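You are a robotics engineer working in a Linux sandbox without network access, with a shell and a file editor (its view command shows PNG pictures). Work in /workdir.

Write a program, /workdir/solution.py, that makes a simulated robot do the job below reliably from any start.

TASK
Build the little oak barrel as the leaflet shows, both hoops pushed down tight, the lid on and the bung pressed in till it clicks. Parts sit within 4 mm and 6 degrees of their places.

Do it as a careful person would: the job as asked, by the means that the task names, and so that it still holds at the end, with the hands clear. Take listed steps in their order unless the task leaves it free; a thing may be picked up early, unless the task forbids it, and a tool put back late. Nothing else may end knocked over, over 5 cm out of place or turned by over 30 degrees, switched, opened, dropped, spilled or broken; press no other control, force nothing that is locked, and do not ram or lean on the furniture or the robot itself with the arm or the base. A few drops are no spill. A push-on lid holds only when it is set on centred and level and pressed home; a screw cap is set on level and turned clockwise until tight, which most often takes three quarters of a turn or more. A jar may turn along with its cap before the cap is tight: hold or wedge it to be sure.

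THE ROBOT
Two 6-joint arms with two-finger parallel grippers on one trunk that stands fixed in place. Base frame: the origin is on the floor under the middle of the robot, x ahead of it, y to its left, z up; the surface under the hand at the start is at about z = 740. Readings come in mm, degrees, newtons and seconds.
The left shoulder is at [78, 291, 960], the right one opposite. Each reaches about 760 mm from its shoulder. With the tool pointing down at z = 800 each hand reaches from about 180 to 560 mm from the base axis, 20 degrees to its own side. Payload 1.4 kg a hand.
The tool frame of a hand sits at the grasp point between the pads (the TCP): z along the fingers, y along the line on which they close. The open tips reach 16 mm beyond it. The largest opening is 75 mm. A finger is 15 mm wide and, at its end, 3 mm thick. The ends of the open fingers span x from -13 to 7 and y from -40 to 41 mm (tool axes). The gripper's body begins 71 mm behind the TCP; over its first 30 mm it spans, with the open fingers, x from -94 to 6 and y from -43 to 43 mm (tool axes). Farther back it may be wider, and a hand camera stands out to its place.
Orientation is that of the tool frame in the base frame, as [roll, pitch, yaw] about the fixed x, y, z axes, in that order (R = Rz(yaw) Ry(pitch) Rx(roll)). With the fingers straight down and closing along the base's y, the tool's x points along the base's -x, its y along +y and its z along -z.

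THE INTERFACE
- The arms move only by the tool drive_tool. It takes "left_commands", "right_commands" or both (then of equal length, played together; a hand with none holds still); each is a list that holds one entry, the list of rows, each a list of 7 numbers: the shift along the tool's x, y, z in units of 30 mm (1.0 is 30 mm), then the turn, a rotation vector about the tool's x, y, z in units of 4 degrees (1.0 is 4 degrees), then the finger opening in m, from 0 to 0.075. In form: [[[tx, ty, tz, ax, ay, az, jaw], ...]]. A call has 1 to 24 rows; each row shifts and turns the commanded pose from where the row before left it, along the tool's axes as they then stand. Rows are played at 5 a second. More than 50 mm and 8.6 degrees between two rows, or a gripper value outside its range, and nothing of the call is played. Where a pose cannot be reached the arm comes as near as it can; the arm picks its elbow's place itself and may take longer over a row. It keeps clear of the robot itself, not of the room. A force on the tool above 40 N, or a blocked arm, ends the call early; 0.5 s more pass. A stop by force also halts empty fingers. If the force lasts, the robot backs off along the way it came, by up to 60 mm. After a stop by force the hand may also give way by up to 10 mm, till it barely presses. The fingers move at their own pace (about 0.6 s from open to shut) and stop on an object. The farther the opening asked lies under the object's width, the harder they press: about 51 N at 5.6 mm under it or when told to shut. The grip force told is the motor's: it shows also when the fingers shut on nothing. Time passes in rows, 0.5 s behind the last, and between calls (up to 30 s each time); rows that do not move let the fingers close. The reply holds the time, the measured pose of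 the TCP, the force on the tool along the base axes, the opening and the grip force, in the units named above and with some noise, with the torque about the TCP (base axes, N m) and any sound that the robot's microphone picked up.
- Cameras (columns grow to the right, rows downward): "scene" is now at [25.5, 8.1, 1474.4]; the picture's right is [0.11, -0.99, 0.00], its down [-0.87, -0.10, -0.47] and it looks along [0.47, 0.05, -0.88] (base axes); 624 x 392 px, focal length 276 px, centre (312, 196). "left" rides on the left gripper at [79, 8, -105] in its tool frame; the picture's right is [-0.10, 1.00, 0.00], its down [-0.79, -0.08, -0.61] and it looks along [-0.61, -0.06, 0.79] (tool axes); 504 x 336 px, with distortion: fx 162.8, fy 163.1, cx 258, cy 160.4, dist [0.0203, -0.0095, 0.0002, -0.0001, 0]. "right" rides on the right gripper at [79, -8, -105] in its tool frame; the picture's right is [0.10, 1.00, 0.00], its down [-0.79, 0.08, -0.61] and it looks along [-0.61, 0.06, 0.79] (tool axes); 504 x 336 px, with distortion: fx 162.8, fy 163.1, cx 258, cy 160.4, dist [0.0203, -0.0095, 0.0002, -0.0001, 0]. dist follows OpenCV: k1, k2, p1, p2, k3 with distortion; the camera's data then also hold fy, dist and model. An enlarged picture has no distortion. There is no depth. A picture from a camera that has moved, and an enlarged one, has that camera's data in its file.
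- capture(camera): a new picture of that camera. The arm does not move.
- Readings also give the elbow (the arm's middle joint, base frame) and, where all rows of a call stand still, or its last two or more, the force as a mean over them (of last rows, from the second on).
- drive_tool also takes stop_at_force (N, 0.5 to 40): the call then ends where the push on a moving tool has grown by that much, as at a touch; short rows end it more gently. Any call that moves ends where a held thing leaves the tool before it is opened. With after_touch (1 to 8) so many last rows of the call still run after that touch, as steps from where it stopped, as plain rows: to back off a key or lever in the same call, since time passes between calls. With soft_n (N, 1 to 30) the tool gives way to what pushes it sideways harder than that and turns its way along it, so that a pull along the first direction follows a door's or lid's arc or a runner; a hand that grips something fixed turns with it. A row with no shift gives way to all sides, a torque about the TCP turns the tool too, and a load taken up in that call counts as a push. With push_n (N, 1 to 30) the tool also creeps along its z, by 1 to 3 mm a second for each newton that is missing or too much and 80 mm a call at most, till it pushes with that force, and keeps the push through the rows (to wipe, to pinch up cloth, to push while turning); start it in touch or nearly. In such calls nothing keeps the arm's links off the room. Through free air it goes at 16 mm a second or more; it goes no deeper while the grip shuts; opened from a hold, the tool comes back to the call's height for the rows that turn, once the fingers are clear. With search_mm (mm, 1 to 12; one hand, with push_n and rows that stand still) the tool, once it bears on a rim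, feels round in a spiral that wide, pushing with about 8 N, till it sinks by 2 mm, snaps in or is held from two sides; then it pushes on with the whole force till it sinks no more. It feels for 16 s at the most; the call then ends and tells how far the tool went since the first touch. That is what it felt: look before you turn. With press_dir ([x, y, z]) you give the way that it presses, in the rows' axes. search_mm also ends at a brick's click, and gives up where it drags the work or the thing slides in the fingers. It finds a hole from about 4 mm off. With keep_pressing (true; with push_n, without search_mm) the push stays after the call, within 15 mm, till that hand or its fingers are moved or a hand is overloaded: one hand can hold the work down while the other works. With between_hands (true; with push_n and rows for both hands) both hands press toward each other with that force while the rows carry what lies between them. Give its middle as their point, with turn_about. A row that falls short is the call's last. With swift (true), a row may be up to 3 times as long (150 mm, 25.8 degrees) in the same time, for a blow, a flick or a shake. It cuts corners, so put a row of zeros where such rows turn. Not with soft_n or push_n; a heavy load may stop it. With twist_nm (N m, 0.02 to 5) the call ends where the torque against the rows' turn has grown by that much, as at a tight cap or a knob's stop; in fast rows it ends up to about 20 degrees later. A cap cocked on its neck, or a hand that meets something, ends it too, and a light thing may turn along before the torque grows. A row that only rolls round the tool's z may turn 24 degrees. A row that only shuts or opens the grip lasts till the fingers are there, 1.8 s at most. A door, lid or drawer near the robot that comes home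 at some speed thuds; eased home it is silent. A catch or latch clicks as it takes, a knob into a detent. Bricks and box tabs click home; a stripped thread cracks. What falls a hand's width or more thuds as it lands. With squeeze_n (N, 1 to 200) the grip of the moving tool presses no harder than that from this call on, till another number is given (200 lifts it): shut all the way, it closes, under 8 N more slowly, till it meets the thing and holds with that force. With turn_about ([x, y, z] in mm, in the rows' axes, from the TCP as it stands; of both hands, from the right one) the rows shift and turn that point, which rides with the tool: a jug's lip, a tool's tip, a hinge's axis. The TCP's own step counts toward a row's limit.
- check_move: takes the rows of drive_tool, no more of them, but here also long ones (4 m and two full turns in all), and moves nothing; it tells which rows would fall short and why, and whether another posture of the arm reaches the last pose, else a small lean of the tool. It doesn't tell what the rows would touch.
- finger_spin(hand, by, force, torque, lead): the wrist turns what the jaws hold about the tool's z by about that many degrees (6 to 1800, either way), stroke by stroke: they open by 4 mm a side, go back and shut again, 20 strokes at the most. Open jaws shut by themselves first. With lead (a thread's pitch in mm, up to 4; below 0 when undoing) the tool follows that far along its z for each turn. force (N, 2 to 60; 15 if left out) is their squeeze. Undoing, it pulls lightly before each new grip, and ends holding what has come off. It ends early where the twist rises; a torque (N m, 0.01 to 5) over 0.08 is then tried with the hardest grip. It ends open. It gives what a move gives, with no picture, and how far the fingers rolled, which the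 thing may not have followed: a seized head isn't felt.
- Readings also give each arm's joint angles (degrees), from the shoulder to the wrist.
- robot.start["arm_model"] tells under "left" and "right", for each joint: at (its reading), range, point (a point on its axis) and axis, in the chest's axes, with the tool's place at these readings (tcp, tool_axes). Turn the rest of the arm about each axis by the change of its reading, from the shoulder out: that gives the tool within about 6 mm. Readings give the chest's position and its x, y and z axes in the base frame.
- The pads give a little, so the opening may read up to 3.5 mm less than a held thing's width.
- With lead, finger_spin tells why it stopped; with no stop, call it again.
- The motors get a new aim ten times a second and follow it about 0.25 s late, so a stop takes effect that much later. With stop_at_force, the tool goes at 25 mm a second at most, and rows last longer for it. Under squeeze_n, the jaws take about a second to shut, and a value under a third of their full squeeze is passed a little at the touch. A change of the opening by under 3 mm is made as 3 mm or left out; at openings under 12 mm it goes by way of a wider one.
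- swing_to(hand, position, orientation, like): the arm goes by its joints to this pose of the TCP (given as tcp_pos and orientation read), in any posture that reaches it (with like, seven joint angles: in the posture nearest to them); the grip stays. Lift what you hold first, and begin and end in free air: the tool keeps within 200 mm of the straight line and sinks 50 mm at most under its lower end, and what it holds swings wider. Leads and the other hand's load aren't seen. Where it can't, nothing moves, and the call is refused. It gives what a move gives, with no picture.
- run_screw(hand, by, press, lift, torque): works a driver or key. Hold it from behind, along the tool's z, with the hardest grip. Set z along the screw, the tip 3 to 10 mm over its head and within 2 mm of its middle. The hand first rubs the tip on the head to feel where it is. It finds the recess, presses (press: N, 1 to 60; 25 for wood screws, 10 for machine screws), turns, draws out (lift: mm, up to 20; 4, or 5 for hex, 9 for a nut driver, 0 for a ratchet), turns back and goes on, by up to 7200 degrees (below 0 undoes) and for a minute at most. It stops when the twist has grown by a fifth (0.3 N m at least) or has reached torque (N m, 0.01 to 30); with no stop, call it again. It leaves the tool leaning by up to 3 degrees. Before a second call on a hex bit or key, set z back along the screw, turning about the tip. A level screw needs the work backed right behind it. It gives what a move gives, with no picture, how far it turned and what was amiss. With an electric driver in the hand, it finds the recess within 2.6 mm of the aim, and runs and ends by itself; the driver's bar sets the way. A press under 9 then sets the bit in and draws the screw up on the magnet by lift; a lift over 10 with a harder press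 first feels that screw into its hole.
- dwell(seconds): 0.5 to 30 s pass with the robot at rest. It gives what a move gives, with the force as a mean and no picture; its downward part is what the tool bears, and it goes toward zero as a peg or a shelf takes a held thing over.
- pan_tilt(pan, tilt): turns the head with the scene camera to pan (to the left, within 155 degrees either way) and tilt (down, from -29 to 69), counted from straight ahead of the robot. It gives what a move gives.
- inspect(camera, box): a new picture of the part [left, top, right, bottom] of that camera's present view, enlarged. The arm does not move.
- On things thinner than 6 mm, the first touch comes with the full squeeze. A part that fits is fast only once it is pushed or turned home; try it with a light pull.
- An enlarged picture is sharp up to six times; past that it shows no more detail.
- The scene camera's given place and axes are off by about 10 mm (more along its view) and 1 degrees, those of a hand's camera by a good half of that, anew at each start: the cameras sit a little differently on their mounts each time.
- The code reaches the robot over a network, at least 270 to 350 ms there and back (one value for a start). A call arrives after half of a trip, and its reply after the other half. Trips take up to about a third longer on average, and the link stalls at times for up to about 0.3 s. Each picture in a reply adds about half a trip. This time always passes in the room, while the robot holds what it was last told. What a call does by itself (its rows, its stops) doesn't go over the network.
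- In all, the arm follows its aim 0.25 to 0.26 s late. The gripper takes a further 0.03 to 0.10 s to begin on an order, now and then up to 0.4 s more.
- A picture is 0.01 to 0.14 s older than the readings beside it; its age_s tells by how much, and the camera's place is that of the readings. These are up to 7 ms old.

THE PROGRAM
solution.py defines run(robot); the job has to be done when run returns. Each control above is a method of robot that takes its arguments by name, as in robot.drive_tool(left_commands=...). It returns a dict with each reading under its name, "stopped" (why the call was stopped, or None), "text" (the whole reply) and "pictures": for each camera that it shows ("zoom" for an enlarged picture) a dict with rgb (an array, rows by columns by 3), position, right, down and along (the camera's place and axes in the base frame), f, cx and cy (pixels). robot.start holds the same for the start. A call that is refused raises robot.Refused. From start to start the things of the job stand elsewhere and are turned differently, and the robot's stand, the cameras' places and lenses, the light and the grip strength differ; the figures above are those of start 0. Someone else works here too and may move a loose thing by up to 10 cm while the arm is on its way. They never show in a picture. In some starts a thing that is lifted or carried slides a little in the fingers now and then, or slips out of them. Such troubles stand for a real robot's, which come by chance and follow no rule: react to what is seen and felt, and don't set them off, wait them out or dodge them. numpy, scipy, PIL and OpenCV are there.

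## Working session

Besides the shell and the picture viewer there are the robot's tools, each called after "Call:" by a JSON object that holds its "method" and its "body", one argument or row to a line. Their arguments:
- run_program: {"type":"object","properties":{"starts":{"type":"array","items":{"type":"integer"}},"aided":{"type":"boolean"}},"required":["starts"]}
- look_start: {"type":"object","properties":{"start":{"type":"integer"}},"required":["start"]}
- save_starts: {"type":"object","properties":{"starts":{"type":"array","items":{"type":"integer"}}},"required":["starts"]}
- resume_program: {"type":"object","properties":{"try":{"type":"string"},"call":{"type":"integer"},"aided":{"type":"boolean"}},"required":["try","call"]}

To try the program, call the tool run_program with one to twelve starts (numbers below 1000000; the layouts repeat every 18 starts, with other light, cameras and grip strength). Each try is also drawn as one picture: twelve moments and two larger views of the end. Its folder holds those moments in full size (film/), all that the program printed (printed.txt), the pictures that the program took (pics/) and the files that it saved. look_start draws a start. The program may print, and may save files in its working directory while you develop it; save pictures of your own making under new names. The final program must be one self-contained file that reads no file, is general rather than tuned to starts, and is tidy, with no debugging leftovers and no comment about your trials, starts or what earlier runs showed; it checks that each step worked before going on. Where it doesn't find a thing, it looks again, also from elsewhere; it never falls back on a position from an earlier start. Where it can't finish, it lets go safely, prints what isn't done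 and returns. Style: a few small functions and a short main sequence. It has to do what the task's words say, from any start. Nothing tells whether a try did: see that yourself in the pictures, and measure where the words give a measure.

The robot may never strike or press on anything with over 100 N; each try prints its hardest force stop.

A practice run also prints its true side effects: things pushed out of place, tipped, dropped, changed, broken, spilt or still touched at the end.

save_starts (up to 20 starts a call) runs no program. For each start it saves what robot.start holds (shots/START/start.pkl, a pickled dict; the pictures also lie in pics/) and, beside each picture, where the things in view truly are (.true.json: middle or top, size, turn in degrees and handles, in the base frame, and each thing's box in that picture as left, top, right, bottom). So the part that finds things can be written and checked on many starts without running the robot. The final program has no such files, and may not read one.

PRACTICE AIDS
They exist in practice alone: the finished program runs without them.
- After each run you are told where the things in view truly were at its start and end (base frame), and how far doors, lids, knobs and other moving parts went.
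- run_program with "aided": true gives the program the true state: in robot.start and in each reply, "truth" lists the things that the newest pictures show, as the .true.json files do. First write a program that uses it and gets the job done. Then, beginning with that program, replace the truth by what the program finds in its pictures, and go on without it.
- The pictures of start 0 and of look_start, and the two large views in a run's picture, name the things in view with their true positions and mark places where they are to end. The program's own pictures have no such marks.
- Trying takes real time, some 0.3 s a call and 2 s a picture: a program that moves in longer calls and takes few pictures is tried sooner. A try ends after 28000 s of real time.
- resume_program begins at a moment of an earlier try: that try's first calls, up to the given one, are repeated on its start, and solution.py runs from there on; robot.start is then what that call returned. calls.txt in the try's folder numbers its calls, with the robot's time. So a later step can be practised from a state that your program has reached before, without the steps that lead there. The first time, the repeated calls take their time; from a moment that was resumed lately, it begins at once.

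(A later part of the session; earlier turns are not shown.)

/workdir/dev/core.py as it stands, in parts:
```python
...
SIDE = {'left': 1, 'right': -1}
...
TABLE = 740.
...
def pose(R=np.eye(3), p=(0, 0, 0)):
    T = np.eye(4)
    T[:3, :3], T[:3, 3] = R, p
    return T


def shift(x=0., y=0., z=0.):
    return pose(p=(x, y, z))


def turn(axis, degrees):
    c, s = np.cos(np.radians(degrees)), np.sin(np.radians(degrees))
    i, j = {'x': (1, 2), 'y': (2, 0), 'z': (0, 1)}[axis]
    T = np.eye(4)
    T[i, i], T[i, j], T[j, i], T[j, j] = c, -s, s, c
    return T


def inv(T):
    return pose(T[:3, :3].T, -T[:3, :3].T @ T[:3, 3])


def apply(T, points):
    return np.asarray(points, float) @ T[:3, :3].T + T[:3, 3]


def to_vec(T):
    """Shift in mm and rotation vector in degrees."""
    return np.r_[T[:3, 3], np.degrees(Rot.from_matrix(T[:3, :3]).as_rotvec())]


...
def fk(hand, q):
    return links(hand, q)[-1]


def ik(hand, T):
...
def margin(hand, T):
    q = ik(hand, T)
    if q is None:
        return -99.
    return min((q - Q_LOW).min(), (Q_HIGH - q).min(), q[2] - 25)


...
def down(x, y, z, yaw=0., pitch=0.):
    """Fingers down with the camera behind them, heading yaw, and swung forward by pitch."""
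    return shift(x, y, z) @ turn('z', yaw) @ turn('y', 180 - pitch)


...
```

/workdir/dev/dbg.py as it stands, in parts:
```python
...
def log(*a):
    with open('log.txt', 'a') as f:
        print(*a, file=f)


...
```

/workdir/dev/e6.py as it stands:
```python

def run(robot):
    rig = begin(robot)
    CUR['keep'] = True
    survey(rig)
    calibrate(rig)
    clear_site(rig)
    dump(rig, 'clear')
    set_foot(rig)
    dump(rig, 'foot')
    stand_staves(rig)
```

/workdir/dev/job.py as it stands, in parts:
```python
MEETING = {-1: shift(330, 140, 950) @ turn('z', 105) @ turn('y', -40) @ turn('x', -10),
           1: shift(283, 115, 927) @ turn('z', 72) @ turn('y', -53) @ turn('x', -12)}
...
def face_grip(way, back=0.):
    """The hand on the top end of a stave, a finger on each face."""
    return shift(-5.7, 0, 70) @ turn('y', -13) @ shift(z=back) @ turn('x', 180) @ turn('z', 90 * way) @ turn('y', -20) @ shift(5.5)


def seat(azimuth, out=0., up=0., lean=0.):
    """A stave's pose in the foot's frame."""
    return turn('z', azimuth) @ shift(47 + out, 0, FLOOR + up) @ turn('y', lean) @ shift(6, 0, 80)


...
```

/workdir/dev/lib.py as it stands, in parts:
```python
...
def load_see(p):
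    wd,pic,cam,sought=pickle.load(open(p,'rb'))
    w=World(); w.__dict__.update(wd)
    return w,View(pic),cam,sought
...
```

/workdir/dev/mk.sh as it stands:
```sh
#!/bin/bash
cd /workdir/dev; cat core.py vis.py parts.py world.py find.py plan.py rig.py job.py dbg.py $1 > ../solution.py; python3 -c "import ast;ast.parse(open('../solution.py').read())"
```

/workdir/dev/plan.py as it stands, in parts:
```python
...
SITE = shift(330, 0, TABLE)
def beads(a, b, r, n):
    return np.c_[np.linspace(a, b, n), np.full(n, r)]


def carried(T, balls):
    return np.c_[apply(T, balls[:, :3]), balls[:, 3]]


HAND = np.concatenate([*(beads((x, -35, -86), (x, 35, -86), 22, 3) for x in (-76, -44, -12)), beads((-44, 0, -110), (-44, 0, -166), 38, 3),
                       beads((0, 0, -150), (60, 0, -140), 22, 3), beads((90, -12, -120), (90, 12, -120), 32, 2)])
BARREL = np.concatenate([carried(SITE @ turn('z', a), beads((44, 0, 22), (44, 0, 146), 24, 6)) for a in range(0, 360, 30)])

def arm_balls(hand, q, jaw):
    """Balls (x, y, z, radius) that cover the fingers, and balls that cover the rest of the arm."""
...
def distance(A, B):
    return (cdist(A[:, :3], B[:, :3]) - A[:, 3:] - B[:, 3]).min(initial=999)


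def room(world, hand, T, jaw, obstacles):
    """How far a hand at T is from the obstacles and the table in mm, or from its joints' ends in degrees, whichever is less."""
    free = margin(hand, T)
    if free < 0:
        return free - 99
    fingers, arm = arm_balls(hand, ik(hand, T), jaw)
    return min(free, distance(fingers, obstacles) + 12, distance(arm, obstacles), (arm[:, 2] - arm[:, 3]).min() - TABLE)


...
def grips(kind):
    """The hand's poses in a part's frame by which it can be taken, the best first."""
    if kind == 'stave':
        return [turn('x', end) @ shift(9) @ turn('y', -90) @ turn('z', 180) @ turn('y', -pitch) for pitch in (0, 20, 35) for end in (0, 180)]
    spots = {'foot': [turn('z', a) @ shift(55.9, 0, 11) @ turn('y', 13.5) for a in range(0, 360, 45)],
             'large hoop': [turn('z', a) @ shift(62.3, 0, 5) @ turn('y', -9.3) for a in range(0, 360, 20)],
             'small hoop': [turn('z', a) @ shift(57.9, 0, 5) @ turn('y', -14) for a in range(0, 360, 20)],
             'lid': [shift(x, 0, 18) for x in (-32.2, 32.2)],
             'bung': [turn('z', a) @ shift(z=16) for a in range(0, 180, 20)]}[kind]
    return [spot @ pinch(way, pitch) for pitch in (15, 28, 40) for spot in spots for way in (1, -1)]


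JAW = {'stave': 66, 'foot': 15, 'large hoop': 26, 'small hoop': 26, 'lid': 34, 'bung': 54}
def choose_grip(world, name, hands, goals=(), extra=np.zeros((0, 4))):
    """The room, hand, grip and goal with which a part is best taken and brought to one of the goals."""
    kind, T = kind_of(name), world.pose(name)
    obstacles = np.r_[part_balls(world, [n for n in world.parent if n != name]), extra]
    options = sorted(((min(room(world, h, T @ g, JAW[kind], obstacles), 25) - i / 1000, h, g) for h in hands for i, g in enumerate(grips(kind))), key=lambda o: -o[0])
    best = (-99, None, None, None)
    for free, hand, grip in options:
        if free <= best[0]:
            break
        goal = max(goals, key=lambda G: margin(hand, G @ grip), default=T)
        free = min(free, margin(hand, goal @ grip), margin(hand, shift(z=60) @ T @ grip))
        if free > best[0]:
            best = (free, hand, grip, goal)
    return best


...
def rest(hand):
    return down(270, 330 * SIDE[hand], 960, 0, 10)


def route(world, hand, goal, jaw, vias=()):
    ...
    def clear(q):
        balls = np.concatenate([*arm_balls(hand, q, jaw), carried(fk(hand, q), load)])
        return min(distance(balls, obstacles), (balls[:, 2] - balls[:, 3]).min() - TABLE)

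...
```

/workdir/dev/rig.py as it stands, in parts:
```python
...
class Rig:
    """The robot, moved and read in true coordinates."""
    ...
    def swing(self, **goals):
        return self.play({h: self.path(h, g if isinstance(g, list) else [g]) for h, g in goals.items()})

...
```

View /workdir/pics/a.png

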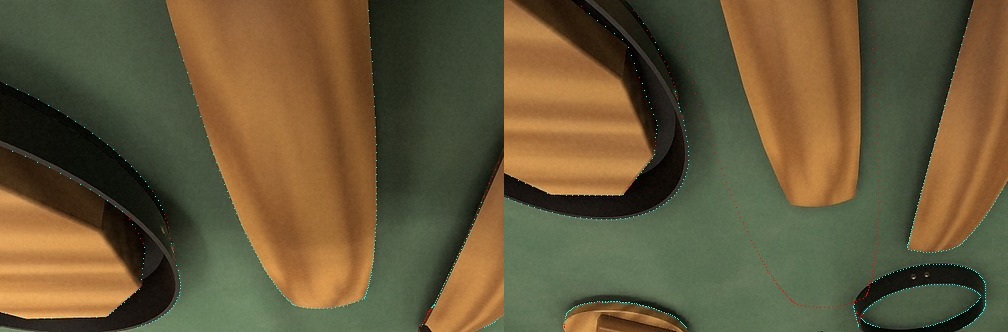

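```bash
cd /workdir/dev; python3 - <<'E'
exec(open('lib.py').read())
for n in (18,20,24):
    w,v,cam,s=load_see(f'../runs/013_start4/see{n:03d}.pkl')
    print(w.q['left'],w.pose('left')[:3].round(2).tolist())
r=choose_grip(w,'stave 3',['left']); print(r[0]); print(w.pose('stave 3')@r[2])
E
cat ../runs/013_start4/printed.txt | head
```

```text
[ 54.06  16.24 124.37  19.6  120.04  51.21] [[-0.82, -0.07, 0.57, 313.03], [-0.05, 1.0, 0.05, 45.59], [-0.57, 0.01, -0.82, 831.07]]
[ 53.94  17.77 125.12  17.14 120.05  51.1 ] [[-0.82, -0.07, 0.57, 313.69], [-0.05, 1.0, 0.05, 45.95], [-0.57, 0.01, -0.82, 820.21]]
[ 53.57   9.75 117.22  32.99 119.88  50.84] [[-0.82, -0.07, 0.57, 314.44], [-0.05, 1.0, 0.05, 45.67], [-0.57, 0.01, -0.82, 888.87]]
24.999
[[ -1.    -0.07  -0.   316.11]
 [ -0.07   1.     0.01  45.38]
 [  0.     0.01  -1.   830.  ]
 [  0.     0.     0.     1.  ]]
Traceback (most recent call last):
  File "solution.py", line 1044, in run
    clear_site(rig)
    ~~~~~~~~~~^^^^^
  File "solution.py", line 874, in clear_site
    take(rig, name, hand, grip)
```

```bash
cd /workdir/dev; cat > e7.py <<'E'

def run(robot):
    rig = Rig(robot)
    rig.swing(left=down(300, 330, 900), right=down(200, -500, 990, -60, 10))
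    first = True
    for y in (60, 200, 330, 480):
        for pitch in (-15, 0, 15, 35):
            out = []
            for x in (200, 230, 260, 290, 320, 350):
                P = [rig.read['left'], down(x, y, 900, 0, pitch)] + [down(x, y, z, 0, pitch) for z in range(890, 699, -10)]
                rows = [[*map(float, to_vec(inv(a) @ b) / [30, 30, 30, 4, 4, 4]), .06] for a, b in zip(P, P[1:])]
                t = robot.check_move(left_commands=[rows])['text']
                log(x, y, pitch, t)
E
./mk.sh e7.py
```

```text
(no output)
```

Call:
{"method": "run_program", "body": {
  "starts": [4]
}}

```text
start 4: the program ran to its end; ended at 34 s after 97 calls; force stops 0; side effects: none; picture: runs/014_start4/film.png
truly, at the start (base frame, mm): barrel foot middle [315.0, -60.0, 752.0], turned 85.0 degrees; oak stave middle [338.0, -186.0, 751.0], turned -159.0 degrees; oak stave middle [300.0, -300.0, 751.0], turned -148.0 degrees; oak stave middle [310.0, -375.0, 751.0], turned -177.0 degrees; oak stave middle [384.0, -485.0, 751.0], turned 165.0 degrees; oak stave middle [309.0, 51.0, 751.0], turned -148.0 degrees; oak stave middle [362.0, 138.0, 751.0], turned -148.0 degrees; oak stave middle [338.0, 224.0, 751.0], turned 126.0 degrees; oak stave middle [327.0, 335.0, 751.0], turned 147.0 degrees; large hoop middle [534.0, 145.0, 748.0], turned -170.0 degrees; small hoop middle [541.0, 346.0, 748.0], turned 26.0 degrees; barrel lid middle [538.0, -135.0, 755.0], turned -42.0 degrees; cork bung middle [617.0, -365.0, 755.0], turned -24.0 degrees
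truly, at the end (base frame, mm): barrel foot middle [315.0, -60.0, 752.0], turned 85.0 degrees; oak stave middle [338.0, -186.0, 751.0], turned -159.0 degrees; oak stave middle [300.0, -300.0, 751.0], turned -148.0 degrees; oak stave middle [310.0, -375.0, 751.0], turned -177.0 degrees; oak stave middle [384.0, -485.0, 751.0], turned 165.0 degrees; oak stave middle [309.0, 51.0, 751.0], turned -148.0 degrees; oak stave middle [362.0, 138.0, 751.0], turned -148.0 degrees; oak stave middle [338.0, 224.0, 751.0], turned 126.0 degrees; oak stave middle [327.0, 335.0, 751.0], turned 147.0 degrees; large hoop middle [534.0, 145.0, 748.0], turned -170.0 degrees; small hoop middle [541.0, 346.0, 748.0], turned 26.0 degrees; barrel lid middle [538.0, -135.0, 755.0], turned -42.0 degrees; cork bung middle [617.0, -365.0, 755.0], turned -24.0 degrees
```

```bash
cd /workdir/runs/014_start4; head -c 1500 log.txt; echo; wc log.txt
```

```text
200 60 -15 left hand would fall short: row 18, 19, 20, 21 (row 18: the arm would meet the robot's body; short by 8.0 mm and 0.0 degrees; no clear posture reaches the last pose from here; it does with the tool turned by [0.0, 15.0, 0.0] degrees about the base axes)
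230 60 -15 every row is in reach
260 60 -15 every row is in reach
290 60 -15 every row is in reach
320 60 -15 every row is in reach
350 60 -15 every row is in reach
200 60 0 left hand would fall short: row 16, 17, 18, 19, 20, 21 (row 16: the arm would meet the robot's body; short by 6.0 mm and 0.0 degrees; no clear posture reaches the last pose from here; it does with the tool turned by [0.0, 30.0, 0.0] degrees about the base axes)
230 60 0 left hand would fall short: row 16, 17, 18, 19, 20, 21 (row 16: the arm would meet the robot's body; short by 6.0 mm and 0.0 degrees; no clear posture reaches the last pose from here; it does with the tool turned by [0.0, 15.0, 0.0] degrees about the base axes)
260 60 0 left hand would fall short: row 17, 18, 19, 20, 21 (row 17: the arm would meet the robot's body; short by 4.0 mm and 0.0 degrees; no clear posture reaches the last pose from here; it does with the tool turned by [-11.0, 11.0, 0.0] degrees about the base axes)
290 60 0 every row is in reach
320 60 0 every row is in reach
350 60 0 every row is in reach
200 60 15 left hand would fall short: row 13, 14, 15, 16, 17, 18, 19, 20, 21 (row 13: the arm would meet the robot's body; short by 4.0 mm and 0.0 degrees; no clear p
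   96  2514 11779 log.txt
```

```bash
cd /workdir/dev; python3 - <<'E'
exec(open('lib.py').read())
import re
rows={}
for l in open('../runs/014_start4/log.txt'):
    x,y,p=map(int,l.split()[:3]); m=re.search(r'\(row (\d+): ([^;]*); short by ([\d.]+)',l)
    if m:
        z=900-10*(int(m[1])-1)+float(m[3]); T=down(x,y,z,0,p); c=apply(T,(79,8,-105.5))
        rows.setdefault((y,p),[]).append(f'{x}:z{z:.0f}{"B" if "body" in m[2] else "?"}(cam {c[0]:.0f},{c[2]:.0f})')
    else: rows.setdefault((y,p),[]).append(f'{x}:ok')
for k,v in rows.items(): print(k,' '.join(v))
E
```

```text
(60, -15) 200:z738B(cam 151,860) 230:ok 260:ok 290:ok 320:ok 350:ok
(60, 0) 200:z756B(cam 121,862) 230:z756B(cam 151,862) 260:z744B(cam 181,850) 290:ok 320:ok 350:ok
(60, 15) 200:z784B(cam 96,865) 230:z784B(cam 126,865) 260:z784B(cam 156,865) 290:z772B(cam 186,853) 320:ok 350:ok
(60, 35) 200:z827B(cam 75,868) 230:z827B(cam 105,868) 260:z826B(cam 135,867) 290:z826B(cam 165,867) 320:ok 350:ok
(200, -15) 200:z737B(cam 151,859) 230:z715B(cam 181,837) 260:ok 290:ok 320:ok 350:ok
(200, 0) 200:z756B(cam 121,862) 230:z756B(cam 151,862) 260:z744B(cam 181,850) 290:ok 320:ok 350:ok
(200, 15) 200:z809B(cam 96,890) 230:z784B(cam 126,865) 260:z784B(cam 156,865) 290:z771B(cam 186,852) 320:ok 350:ok
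(200, 35) 200:z982B(cam 75,1023) 230:z952B(cam 105,993) 260:z826B(cam 135,867) 290:z826B(cam 165,867) 320:ok 350:ok
(330, -15) 200:z738B(cam 151,860) 230:z716B(cam 181,838) 260:ok 290:ok 320:ok 350:ok
(330, 0) 200:z906B(cam 121,1012) 230:z756B(cam 151,862) 260:z745B(cam 181,850) 290:ok 320:ok 350:ok
(330, 15) 200:z930B(cam 96,1011) 230:z906B(cam 126,987) 260:z783B(cam 156,864) 290:z772B(cam 186,853) 320:ok 350:ok
(330, 35) 200:z948B(cam 75,989) 230:z926B(cam 105,967) 260:z908B(cam 135,949) 290:z826B(cam 165,867) 320:ok 350:ok
(480, -15) 200:ok 230:ok 260:ok 290:ok 320:ok 350:ok
(480, 0) 200:ok 230:ok 260:ok 290:ok 320:ok 350:ok
(480, 15) 200:ok 230:ok 260:ok 290:ok 320:ok 350:ok
(480, 35) 200:z819B(cam 75,860) 230:ok 260:ok 290:ok 320:ok 350:ok
```

```bash
cd /workdir/dev; python3 - <<'E'
s=open('plan.py').read()
s=s.replace('''def room(world, hand, T, jaw, obstacles):
    """How far a hand at T is from the obstacles and the table in mm, or from its joints' ends in degrees, whichever is less."""''','''def from_robot(q, hand):
    """How far a hand is from the robot's platform and shoulders."""
    balls = carried(fk(hand, q), HAND)
    platform = np.hypot(np.maximum(balls[:, 0] - 146, 0), np.maximum(balls[:, 2] - 843, 0)) - balls[:, 3]
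    return min(platform.min(), distance(balls, SHOULDERS))


def room(hand, T, jaw, obstacles):
    """How far a hand at T is from the obstacles and the table in mm, or from its joints' ends in degrees, whichever is less."""''')
s=s.replace('''    fingers, arm = arm_balls(hand, ik(hand, T), jaw)
    return min(free, distance(fingers, obstacles) + 12, distance(arm, obstacles), (arm[:, 2] - arm[:, 3]).min() - TABLE)''','''    q = ik(hand, T)
    fingers, arm = arm_balls(hand, q, jaw)
    return min(free, from_robot(q, hand), distance(fingers, obstacles) + 14, distance(arm, obstacles), (arm[:, 2] - arm[:, 3]).min() - TABLE)''')
s=s.replace("room(world, h,","room(h,").replace("room(world, hand,","room(hand,")
s=s.replace("BARREL = ","SHOULDERS = np.r_[beads((60, 300, 860), (60, 300, 980), 60, 4), beads((60, -300, 860), (60, -300, 980), 60, 4)]\nBARREL = ")
s=s.replace("for pitch in (0, 20, 35) for end in (0, 180)]","for pitch in (0, -8, -15, 15) for end in (0, 180)]")
s=s.replace("for pitch in (15, 28, 40) for spot","for pitch in (15, 0, 28, 40) for spot")
s=s.replace("obstacles), 25) - i / 1000, h, g)","obstacles), 20) - 3 * i / len(grips(kind)), h, g)")
s=s.replace('''    options = sorted(((min(room(h, T @ g, JAW[kind], obstacles), 20) - 3 * i / len(grips(kind)), h, g) for h in hands for i, g in enumerate(grips(kind))), key=lambda o: -o[0])''',
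'''    ranked = list(zip(grips(kind), np.linspace(0, 4, len(grips(kind)))))
    options = sorted(((min(room(h, T @ g, JAW[kind], obstacles), 22) - rank, h, g) for h in hands for g, rank in ranked), key=lambda o: -o[0])''')
s=s.replace("        return min(distance(balls, obstacles), (balls[:, 2] - balls[:, 3]).min() - TABLE)","        return min(distance(balls, obstacles), (balls[:, 2] - balls[:, 3]).min() - TABLE, from_robot(q, hand))")
s=s.replace("down(270, 330 * SIDE[hand], 960, 0, 10)","down(310, 340 * SIDE[hand], 960)")
s=s.replace("goal = max(goals, key=lambda G: margin(hand, G @ grip), default=T)\n        free = min(free, margin(hand, goal @ grip), margin(hand, shift(z=60) @ T @ grip))",
"goal = max(goals, key=lambda G: margin(hand, G @ grip), default=T)\n        free = min(free, *(room(hand, G @ grip, JAW[kind], obstacles[:0]) for G in (goal, shift(z=70) @ T)))")
open('plan.py','w').write(s)
E
python3 t6.py | cut -c1-200
cat > t7.py <<'E'
exec(open('lib.py').read())
exec(open('job.py').read().split('def park')[0])
for way in (-1,1):
  for pitch in (15,0,-8,-15):
    S=MEETING[way]; G=S@shift(9) @ turn('y', -90) @ turn('z', 180) @ turn('y', -pitch)
    A=np.concatenate(arm_balls('left',ik('left',G),70))
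    print(way,pitch,round(margin('left',G)),round(margin('left',G@shift(z=-50))),round(from_robot(ik('left',G),'left')),[(round(margin('right',S@face_grip(way,b))),round(distance(A,np.concatenate(arm_balls('right',ik('right',S@face_grip(way,b)),38)))),round(from_robot(ik('right',S@face_grip(way,b)),'right'))) for b in (0,38,75)])
for az in (-67.5,-22.5,22.5,67.5,112.5,157.5,202.5):
    way=1 if az<45 else -1
    print(az,[(round(margin('right',T)),round(from_robot(ik('right',T),'right'))) for T in (SITE@seat(az,o,u,1.5)@face_grip(way) for o,u in((0,0),(40,45),(70,60)))])
for spot in ((330, 330, 920, 0, 0),(380, 170, 880, -30, 15),(300, 400, 870, 35, -10),(310,340,960),(150,560,990,70,10)): print(from_robot(ik('left',down(*spot)),'left'),margin('left',down(*spot)))
E
python3 t7.py
```

```text
0 foot 21 left ['stave 0 [401.  -5.] -30/21 r->[ 540. -260.]', 'stave 1 [416. -94.] -12/21 r->[ 360. -340.]'] 1.8
1 foot 22 right ['stave 4 [291. 106.] 0/21 l->[400. 440.]'] 1.5
2 foot 22 right ['stave 4 [332.  64.] -32/21 l->[520. 220.]'] 1.0
3 foot 22 left ['stave 0 [315. -59.] -36/21 r->[ 480. -200.]'] 0.9
4 foot 22 left ['stave 4 [309.  51.] -35/19 l->[320. 420.]'] 1.4
5 foot 22 right ['stave 4 [390.  37.] -38/21 l->[380. 420.]', 'stave 5 [312. 126.] 4/21 l->[340. 140.]'] 1.6
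6 foot 22 left ['stave 4 [255.  83.] -20/20 l->[320. 460.]'] 1.5
7 foot 22 left ['stave 0 [297. -58.] -37/21 r->[ 480. -160.]', 'bung [313.  66.] -18/22 l->[420. 200.]'] 1.2
8 foot 22 right ['stave 4 [329. 113.] -6/21 l->[320. 480.]'] 1.6
9 foot 22 left ['stave 0 [388. -96.] -9/21 r->[ 520. -140.]', 'stave 4 [261. 118.] 7/20 l->[260. 520.]'] 2.1
10 foot 21 left ['stave 0 [283.  11.] -34/21 r->[ 500. -160.]', 'stave 1 [293. -87.] -14/21 r->[ 440. -300.]', 'lid [455. -18.] -43/22 r->[ 540. -340.]'] 2.8
11 foot 22 right ['stave 0 [246. -75.] -29/20 r->[ 500. -300.]', 'lid [448. -52.] -6/22 r->[ 480. -140.]'] 1.5
12 foot 22 right ['stave 0 [259. -68.] -34/20 r->[ 440. -220.]'] 0.8
13 foot 22 left ['stave 0 [343. -66.] -34/21 r->[ 340. -420.]'] 1.4
14 foot 22 right ['stave 4 [275. 112.] 5/21 l->[320. 440.]'] 1.5
15 foot 22 right ['stave 4 [270.  93.] -12/20 l->[480. 220.]'] 1.1
16 foot 22 right ['stave 0 [275.  69.] -32/21 l->[480. 340.]', 'stave 1 [ 281. -121.] 7/21 r->[ 320. -140.]'] 1.5
17 foot 21 left [] 0.3
-1 15 29 24 141 [(60, 45, 155), (60, 78, 177), (59, 112, 198)]
-1 0 45 38 142 [(60, 39, 155), (60, 62, 177), (59, 84, 198)]
-1 -8 49 36 139 [(60, 35, 155), (60, 49, 177), (59, 69, 198)]
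-1 -15 46 33 139 [(60, 30, 155), (60, 36, 177), (59, 55, 198)]
1 15 12 -1 158 [(20, 45, 105), (20, 78, 119), (19, 112, 107)]
1 0 26 17 158 [(20, 39, 105), (20, 62, 119), (19, 84, 107)]
1 -8 32 19 159 [(20, 35, 105), (20, 49, 119), (19, 69, 107)]
1 -15 33 20 160 [(20, 30, 105), (20, 36, 119), (19, 55, 107)]
-67.5 [(43, 114), (36, 160), (35, 155)]
-22.5 [(52, 169), (41, 226), (36, 250)]
22.5 [(44, 200), (29, 258), (19, 288)]
67.5 [(42, 114), (27, 160), (16, 155)]
112.5 [(52, 106), (40, 145), (35, 157)]
157.5 [(45, 128), (38, 153), (36, 161)]
202.5 [(24, 168), (19, 184), (18, 165)]
98.58856209122308 25.26232156967565
135.03749648154903 47.73506783074477
100.70549396905992 27.047473430797083
98.74590428106183 16.871199483017108
108.39817842829527 19.41210217253591
```

```bash
cd /workdir/dev; sed -i 's/for pitch in (0, -8, -15, 15) for end/for pitch in (0, -8, -15) for end/' plan.py; ./mk.sh e6.py
```

```text
(no output)
```

Call:
{"method": "run_program", "body": {
  "starts": [4]
}}

```text
start 4: the program crashed; ended at 220 s after 126 calls; force stops 0; side effects: none; picture: runs/015_start4/film.png
truly, at the start (base frame, mm): barrel foot middle [315.0, -60.0, 752.0], turned 85.0 degrees; oak stave middle [338.0, -186.0, 751.0], turned -159.0 degrees; oak stave middle [300.0, -300.0, 751.0], turned -148.0 degrees; oak stave middle [310.0, -375.0, 751.0], turned -177.0 degrees; oak stave middle [384.0, -485.0, 751.0], turned 165.0 degrees; oak stave middle [309.0, 51.0, 751.0], turned -148.0 degrees; oak stave middle [362.0, 138.0, 751.0], turned -148.0 degrees; oak stave middle [338.0, 224.0, 751.0], turned 126.0 degrees; oak stave middle [327.0, 335.0, 751.0], turned 147.0 degrees; large hoop middle [534.0, 145.0, 748.0], turned -170.0 degrees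; small hoop middle [541.0, 346.0, 748.0], turned 26.0 degrees; barrel lid middle [538.0, -135.0, 755.0], turned -42.0 degrees; cork bung middle [617.0, -365.0, 755.0], turned -24.0 degrees
truly, at the end (base frame, mm): barrel foot middle [324.0, 5.0, 752.0], turned 68.0 degrees; oak stave middle [338.0, -186.0, 751.0], turned -159.0 degrees; oak stave middle [300.0, -300.0, 751.0], turned -148.0 degrees; oak stave middle [310.0, -375.0, 751.0], turned -177.0 degrees; oak stave middle [384.0, -485.0, 751.0], turned 165.0 degrees; oak stave middle [371.0, 402.0, 751.0], turned 60.0 degrees; oak stave middle [375.0, 26.0, 824.0], turned 23.0 degrees; oak stave middle [345.0, 56.0, 824.0], turned 68.0 degrees; oak stave middle [363.0, 276.0, 751.0], turned 82.0 degrees; large hoop middle [534.0, 145.0, 748.0], turned -170.0 degrees; small hoop middle [541.0, 346.0, 748.0], turned 26.0 degrees; barrel lid middle [538.0, -135.0, 755.0], turned -42.0 degrees; cork bung middle [617.0, -365.0, 755.0], turned -24.0 degrees; barrel leaflet middle [757.0, -18.0, 873.0], turned -89.0 degrees
Traceback (most recent call last):
  File "solution.py", line 1058, in run
    stand_staves(rig)
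    ~~~~~~~~~~~~^^^^^
  File "solution.py", line 963, in stand_staves
    hand_over(rig, name, 1 if world_az < 45 else -1)
    ~~~~~~~~~^^^^^^^^^^^^^^^^^^^^^^^^^^^^^^^^^^^^^^^
  File "solution.py", line 909, in hand_over
    rig.check(giver + ' camera', name)
    ~~~~~~~~~^^^^^^^^^^^^^^^^^^^^^^^^^
  File "solution.py", line 783, in check
    raise Trouble(f'the {kind_of(name)} is not where it was')
<run_path>.Trouble: the stave is not where it was
```

```bash
cd /workdir/runs/015_start4; tail -n +8 log.txt | cut -c1-150
```

```text
  [18] left camera: foot 0.74/0.9/0.3, s0 1.00/1.8/0.3, s1 0.42/2.2/0.3, s3 1.00/1.4/0.4, left 0.94/0.1/0.2
  [20] left camera: foot 0.71/0.3/0.1, s0 1.00/0.4/0.1, s1 0.57/0.4/0.1, s3 1.00/0.2/0.1, left 0.88/0.0/0.1
down [21] left at [315.5  45.1 760.2] F [0.0, 0.6, 0.9] gap 66.0 grip 0.0 
gripped [22] left at [315.4  44.9 760.2] F [-0.9, 0.0, 0.8] gap 47.4 grip 55.9 
  [24] left camera: foot 0.79/0.4/0.1, lid 0.49/0.5/0.1, large 0.46/0.5/0.1, small 1.00/0.6/0.1, s0 0.99/0.4/0.1, s1 0.46/0.4/0.1, s2 0.66/0.5/0.1, s3
lifted [24] left at [316.4  45.3 829.4] F [-0.3, -0.8, -1.6] gap 47.4 grip 56.1 
in hand [ 1.3  0.   0.1  0.1 -0.1  0.1]
  [26] left camera: small 0.70/1.0/0.1, s0 0.97/1.1/0.1, s1 0.98/1.0/0.1, s3 0.96/0.0/0.0, s5 1.00/0.9/0.2
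put [28] left at [381.  398.9 760.1] F [-0.9, 0.0, 3.5] gap 47.4 grip 55.7 
  [31] left camera: s1 1.00/0.6/0.1, s3 1.00/0.4/0.3, s5 1.00/0.6/0.1, left 0.98/0.0/0.0
checkpoint clear at call 32
  [34] left camera: foot 0.76/1.2/0.3, s2 0.90/1.6/0.3, s6 1.00/2.1/0.2, left 0.81/0.0/0.0
  [36] left camera: foot 0.64/1.2/0.1, s2 0.91/1.3/0.1, s6 0.94/1.3/0.1, left 0.65/0.0/0.0
down [37] left at [364.2 -25.7 767.7] F [-0.3, -0.6, 1.1] gap 15.3 grip 0.1 
gripped [38] left at [363.9 -25.9 767.7] F [-1.1, 1.4, 2.4] gap 2.6 grip 55.7 
  [40] left camera: foot 0.64/0.2/0.7, s4 0.91/2.3/0.2, s6 0.95/2.0/0.2, s7 0.95/2.7/0.2
lifted [40] left at [364.  -22.9 832.4] F [0.0, -0.4, -4.0] gap 2.6 grip 56.2 
in hand [ 0.6  0.2  0.2 -0.8  0.  -0.5]
  [42] left camera: foot 0.59/0.0/0.1, s6 0.99/0.4/0.1
put [44] left at [383.5  25.3 767.2] F [1.9, -0.4, 2.4] gap 2.6 grip 55.7 
  [47] left camera: foot 0.67/1.2/0.2, left 0.91/0.0/0.0
checkpoint foot at call 48
== stave 0 left 22.5
  [50] left camera: foot 0.69/1.5/0.2, s0 1.00/0.8/0.2, s1 1.00/0.6/0.2, left 0.98/0.0/0.0
  [52] left camera: foot 0.66/1.6/0.3, s0 1.00/1.3/0.2, s1 0.99/1.1/0.2, left 0.91/0.0/0.0
down [53] left at [367.6 133.7 760.7] F [-1.9, 0.9, 0.4] gap 65.8 grip 0.2 
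gripped [54] left at [367.7 133.8 760.5] F [-2.3, 1.1, 2.3] gap 47.4 grip 56.0 
  [56] left camera: foot 0.70/0.4/0.1, lid 0.97/0.7/0.1, large 0.51/0.4/0.1, small 0.80/0.5/0.1, s0 0.92/0.8/0.3, s1 1.00/0.3/0.1, s5 0.96/0.4/0.1
lifted [56] left at [367.7 133.4 828.2] F [-0.4, 0.1, -1.1] gap 47.4 grip 55.8 
in hand [-1.2 -0.1  0.4 -0.1 -0.1  0.1]
  [60] left camera: foot 0.61/1.1/0.1, s0 0.92/0.0/0.0, s2 0.68/0.8/0.1, s4 0.83/0.8/0.2, s6 0.52/0.8/0.1, s7 0.65/0.7/0.2, right 0.69/1.9/0.1
  [61] right camera: s0 0.62/9.2/1.1, s1 1.00/11.9/1.1, s3 0.96/14.3/1.0, s5 0.98/13.2/1.0
  [63] right camera: s0 0.80/2.1/0.2, s1 0.95/1.9/0.1, s3 0.94/1.8/0.2, s5 0.77/1.8/0.1, right 0.00/0.0/0.1
both [65] right at [255.   65.5 965.9] F [-0.4, -0.4, 0.1] gap 14.3 grip 56.0 
both [65] left at [284.6 123.3 936.3] F [0.5, -0.2, -0.8] gap 47.4 grip 55.7 
  [68] left camera: foot 0.58/0.6/0.1, s0 0.93/0.5/0.5, s2 0.72/0.7/0.1, s4 0.86/0.7/0.1, s6 0.58/0.7/0.1, s7 0.68/0.8/0.1, left 0.12/0.0/0.0
  [69] right camera: s0 0.68/0.7/0.4, s1 0.74/1.0/0.2, s3 0.85/1.5/0.2, s5 0.57/1.3/0.2, left 0.00/0.8/0.2
in hand [-1.2 -0.1  0.1  0.6 -0.5 -0.6]
  [72] right camera: foot 0.72/2.8/0.2, large 0.86/2.7/0.2, small 0.85/2.4/0.2, s0 0.68/0.1/0.1, s1 0.60/2.3/0.2, s3 0.72/2.2/0.2, s5 0.79/2.2/0.2
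  [74] right camera: foot 0.69/1.8/0.2, large 0.84/2.7/0.3, small 0.81/3.3/0.2, s0 0.68/0.1/0.0, s1 0.72/2.5/0.2, s3 0.75/3.3/0.2, s5 0.78/3.0/0.2
  [76] right camera: foot 0.77/0.5/0.1, large 0.88/0.8/0.1, small 0.86/1.0/0.1, s0 0.69/0.0/0.0, s1 0.69/0.6/0.1, s3 0.66/0.8/0.1, s5 0.71/0.7/0.1
above [ 2.8 -0.3 28.6 -0.1  1.6 -0. ] [76] right at [382.2  16.4 920.8] F [3.3, 2.6, -0.2] gap 14.3 grip 56.5 
in [ 2.2  1.3  6.9 -0.   1.4  0. ] [77] right at [380.7  17.2 899.1] F [0.1, -0.9, 0.2] gap 14.3 grip 56.0 
seated [ 0.2 -0.7 -1.   0.   1.5 -0.1] [78] right at [379.8  14.5 891.2] F [1.6, 2.0, 4.1] gap 14.3 grip 55.4 
  [81] right camera: foot 0.83/1.5/0.2, large 0.96/1.8/0.1, s0 0.78/2.4/0.4, s1 0.80/1.5/0.1, s3 0.61/1.7/0.1, s5 0.74/1.6/0.1, right 0.77/0.0/0.0
stands 0.775 [ 0.8  0.2 -1.1 -0.4  1.4  0.1]
checkpoint s1 at call 82
== stave 1 left 67.5
  [84] left camera: s1 1.00/0.5/0.1, s3 1.00/0.3/0.2, s5 0.93/0.4/0.2, left 0.97/0.0/0.0
  [86] left camera: s1 1.00/0.8/0.1, s3 0.95/0.8/0.1, s5 0.63/0.7/0.1, left 0.93/0.0/0.0
down [87] left at [345.  220.  761.1] F [0.6, 0.1, 1.1] gap 66.5 grip 0.0 
gripped [88] left at [345.1 220.6 760.7] F [-1.9, 0.3, 1.5] gap 47.4 grip 56.1 
  [90] left camera: foot 0.62/1.0/0.2, lid 1.00/1.7/0.3, large 0.80/1.1/0.2, small 0.35/1.3/0.2, s0 1.00/1.3/0.2, s1 0.92/0.9/0.2, s3 0.74/1.0/0.3, s5
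lifted [90] left at [345.2 220.4 828.1] F [-0.2, -0.5, -1.6] gap 47.4 grip 56.1 
in hand [-0.  -0.   0.3  0.1 -0.2  0.3]
  [93] left camera: foot 0.21/1.8/0.3, lid 0.96/2.9/0.3, s1 0.88/0.1/0.0, s6 0.68/2.5/0.3, bung 0.78/3.8/0.3, right 0.55/1.5/0.2
  [94] right camera: large 0.90/4.9/0.6, small 0.87/5.9/0.5, s1 0.89/3.0/0.6, s3 0.95/5.9/0.6, s5 1.00/5.4/0.6
  [96] right camera: large 0.89/1.7/0.1, small 0.86/2.1/0.1, s1 0.86/1.6/0.1, s3 0.98/2.0/0.1, s5 0.98/1.8/0.1, right 0.00/0.0/0.0
both [98] right at [324.4  92.2 995.4] F [-1.0, -1.7, 0.3] gap 14.3 grip 56.5 
both [98] left at [325.6 148.8 955. ] F [0.6, 0.9, -0.9] gap 47.4 grip 55.6 
  [101] left camera: foot 0.44/1.2/0.1, lid 0.96/1.7/0.2, s1 0.99/1.3/0.2, s2 0.92/1.5/0.1, s4 1.00/1.8/0.1, s6 0.53/1.7/0.1, bung 0.89/2.2/0.2, left 
  [102] right camera: large 0.90/1.3/0.1, small 0.87/1.5/0.1, s1 0.65/0.7/0.2, s3 0.84/1.3/0.1, s5 0.98/1.2/0.1, left 0.00/0.7/0.1
in hand [-0.1 -0.5  0.1  0.2 -0.  -0.1]
  [105] right camera: foot 0.76/1.6/0.5, lid 0.91/2.4/0.5, large 0.92/2.1/0.5, s0 0.85/1.5/0.4, s1 0.75/0.1/0.1, s2 0.58/1.5/0.5, s6 0.93/1.4/0.5, s7 
  [107] right camera: foot 0.78/2.8/0.4, lid 0.86/3.3/0.4, large 0.92/4.3/0.4, s0 0.81/2.9/0.5, s1 0.63/0.1/0.0, s2 0.57/1.9/0.4, s6 0.93/1.4/0.4, s7 
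  [109] right camera: foot 0.85/0.5/0.1, lid 0.89/0.7/0.1, large 0.93/0.7/0.1, s0 0.78/0.5/0.0, s1 0.72/0.0/0.0, s2 0.60/0.5/0.1, s6 0.98/0.4/0.1, s7 
above [ 2.5 -0.3 27.6 -0.   1.7  0.1] [109] right at [346.9  50.9 919.2] F [-0.3, -0.3, 0.2] gap 14.3 grip 55.5 
in [ 2.3 -1.1  8.1 -0.2  1.2  0. ] [110] right at [346.6  49.5 899.8] F [0.7, 0.6, 0.0] gap 14.3 grip 56.1 
seated [ 1.5 -0.9 -0.2 -0.2  1.2 -0.1] [111] right at [346.3  48.7 891.5] F [-0.4, -1.0, 3.6] gap 14.3 grip 55.8 
  [114] right camera: foot 0.86/1.2/0.1, lid 0.92/0.8/0.1, large 0.95/1.3/0.1, s0 0.79/1.2/0.3, s1 0.93/2.0/0.7, s2 0.54/0.6/0.1, right 0.84/0.1/0.0
stands 0.9294117647058824 [ 0.9 -0.5 -0.4  0.4  1.8  0.3]
checkpoint s2 at call 115
== stave 5 left 112.5
  [117] left camera: s3 0.98/0.7/0.1, s5 1.00/0.7/0.1, left 0.97/0.0/0.0
  [119] left camera: s3 0.99/0.7/0.1, s5 1.00/0.5/0.1, left 0.88/0.0/0.0
down [120] left at [335.  332.5 760.5] F [0.0, 0.4, 1.8] gap 66.5 grip 0.0 
gripped [121] left at [335.8 332.8 760.3] F [0.2, 0.2, 1.8] gap 47.4 grip 55.7 
  [123] left camera: foot 0.71/0.7/0.1, small 0.36/1.0/0.2, s3 0.97/0.8/0.2, s5 0.95/1.1/0.4
lifted [123] left at [335.1 332.4 828.5] F [-0.6, -0.5, -1.2] gap 47.4 grip 55.9 
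in hand [-0.3 -0.  -0.1 -0.3  0.1 -0.3]
  [126] left camera: foot 0.56/1.6/0.2, large 0.91/2.1/0.2, s1 0.54/2.0/0.7, s2 0.66/1.8/0.2, s4 0.98/2.1/0.2, s5 0.00/0.0/0.0, s6 0.31/1.9/0.2, s7 1.
```

```bash
cd /workdir/runs/015_start4; tail -6 calls.txt; ls film; python3 - <<'E'
import cv2,numpy as np
a=cv2.imread('film.png'); print(a.shape)
cv2.imwrite('../../pics/a.png',np.hstack([a[600:,:640],cv2.resize(cv2.imread('o126.jpg'),(600,400))]))
E
```

```text
121 209.8 s drive_tool
122 211.8 s drive_tool
123 212.2 s inspect
124 215.1 s drive_tool
125 218.9 s drive_tool
126 219.2 s inspect
00_0s.png
01_22s.png
02_36s.png
03_54s.png
04_72s.png
05_88s.png
06_100s.png
07_118s.png
08_145s.png
09_173s.png
10_193s.png
11_220s.png
(1000, 1280, 3)
```

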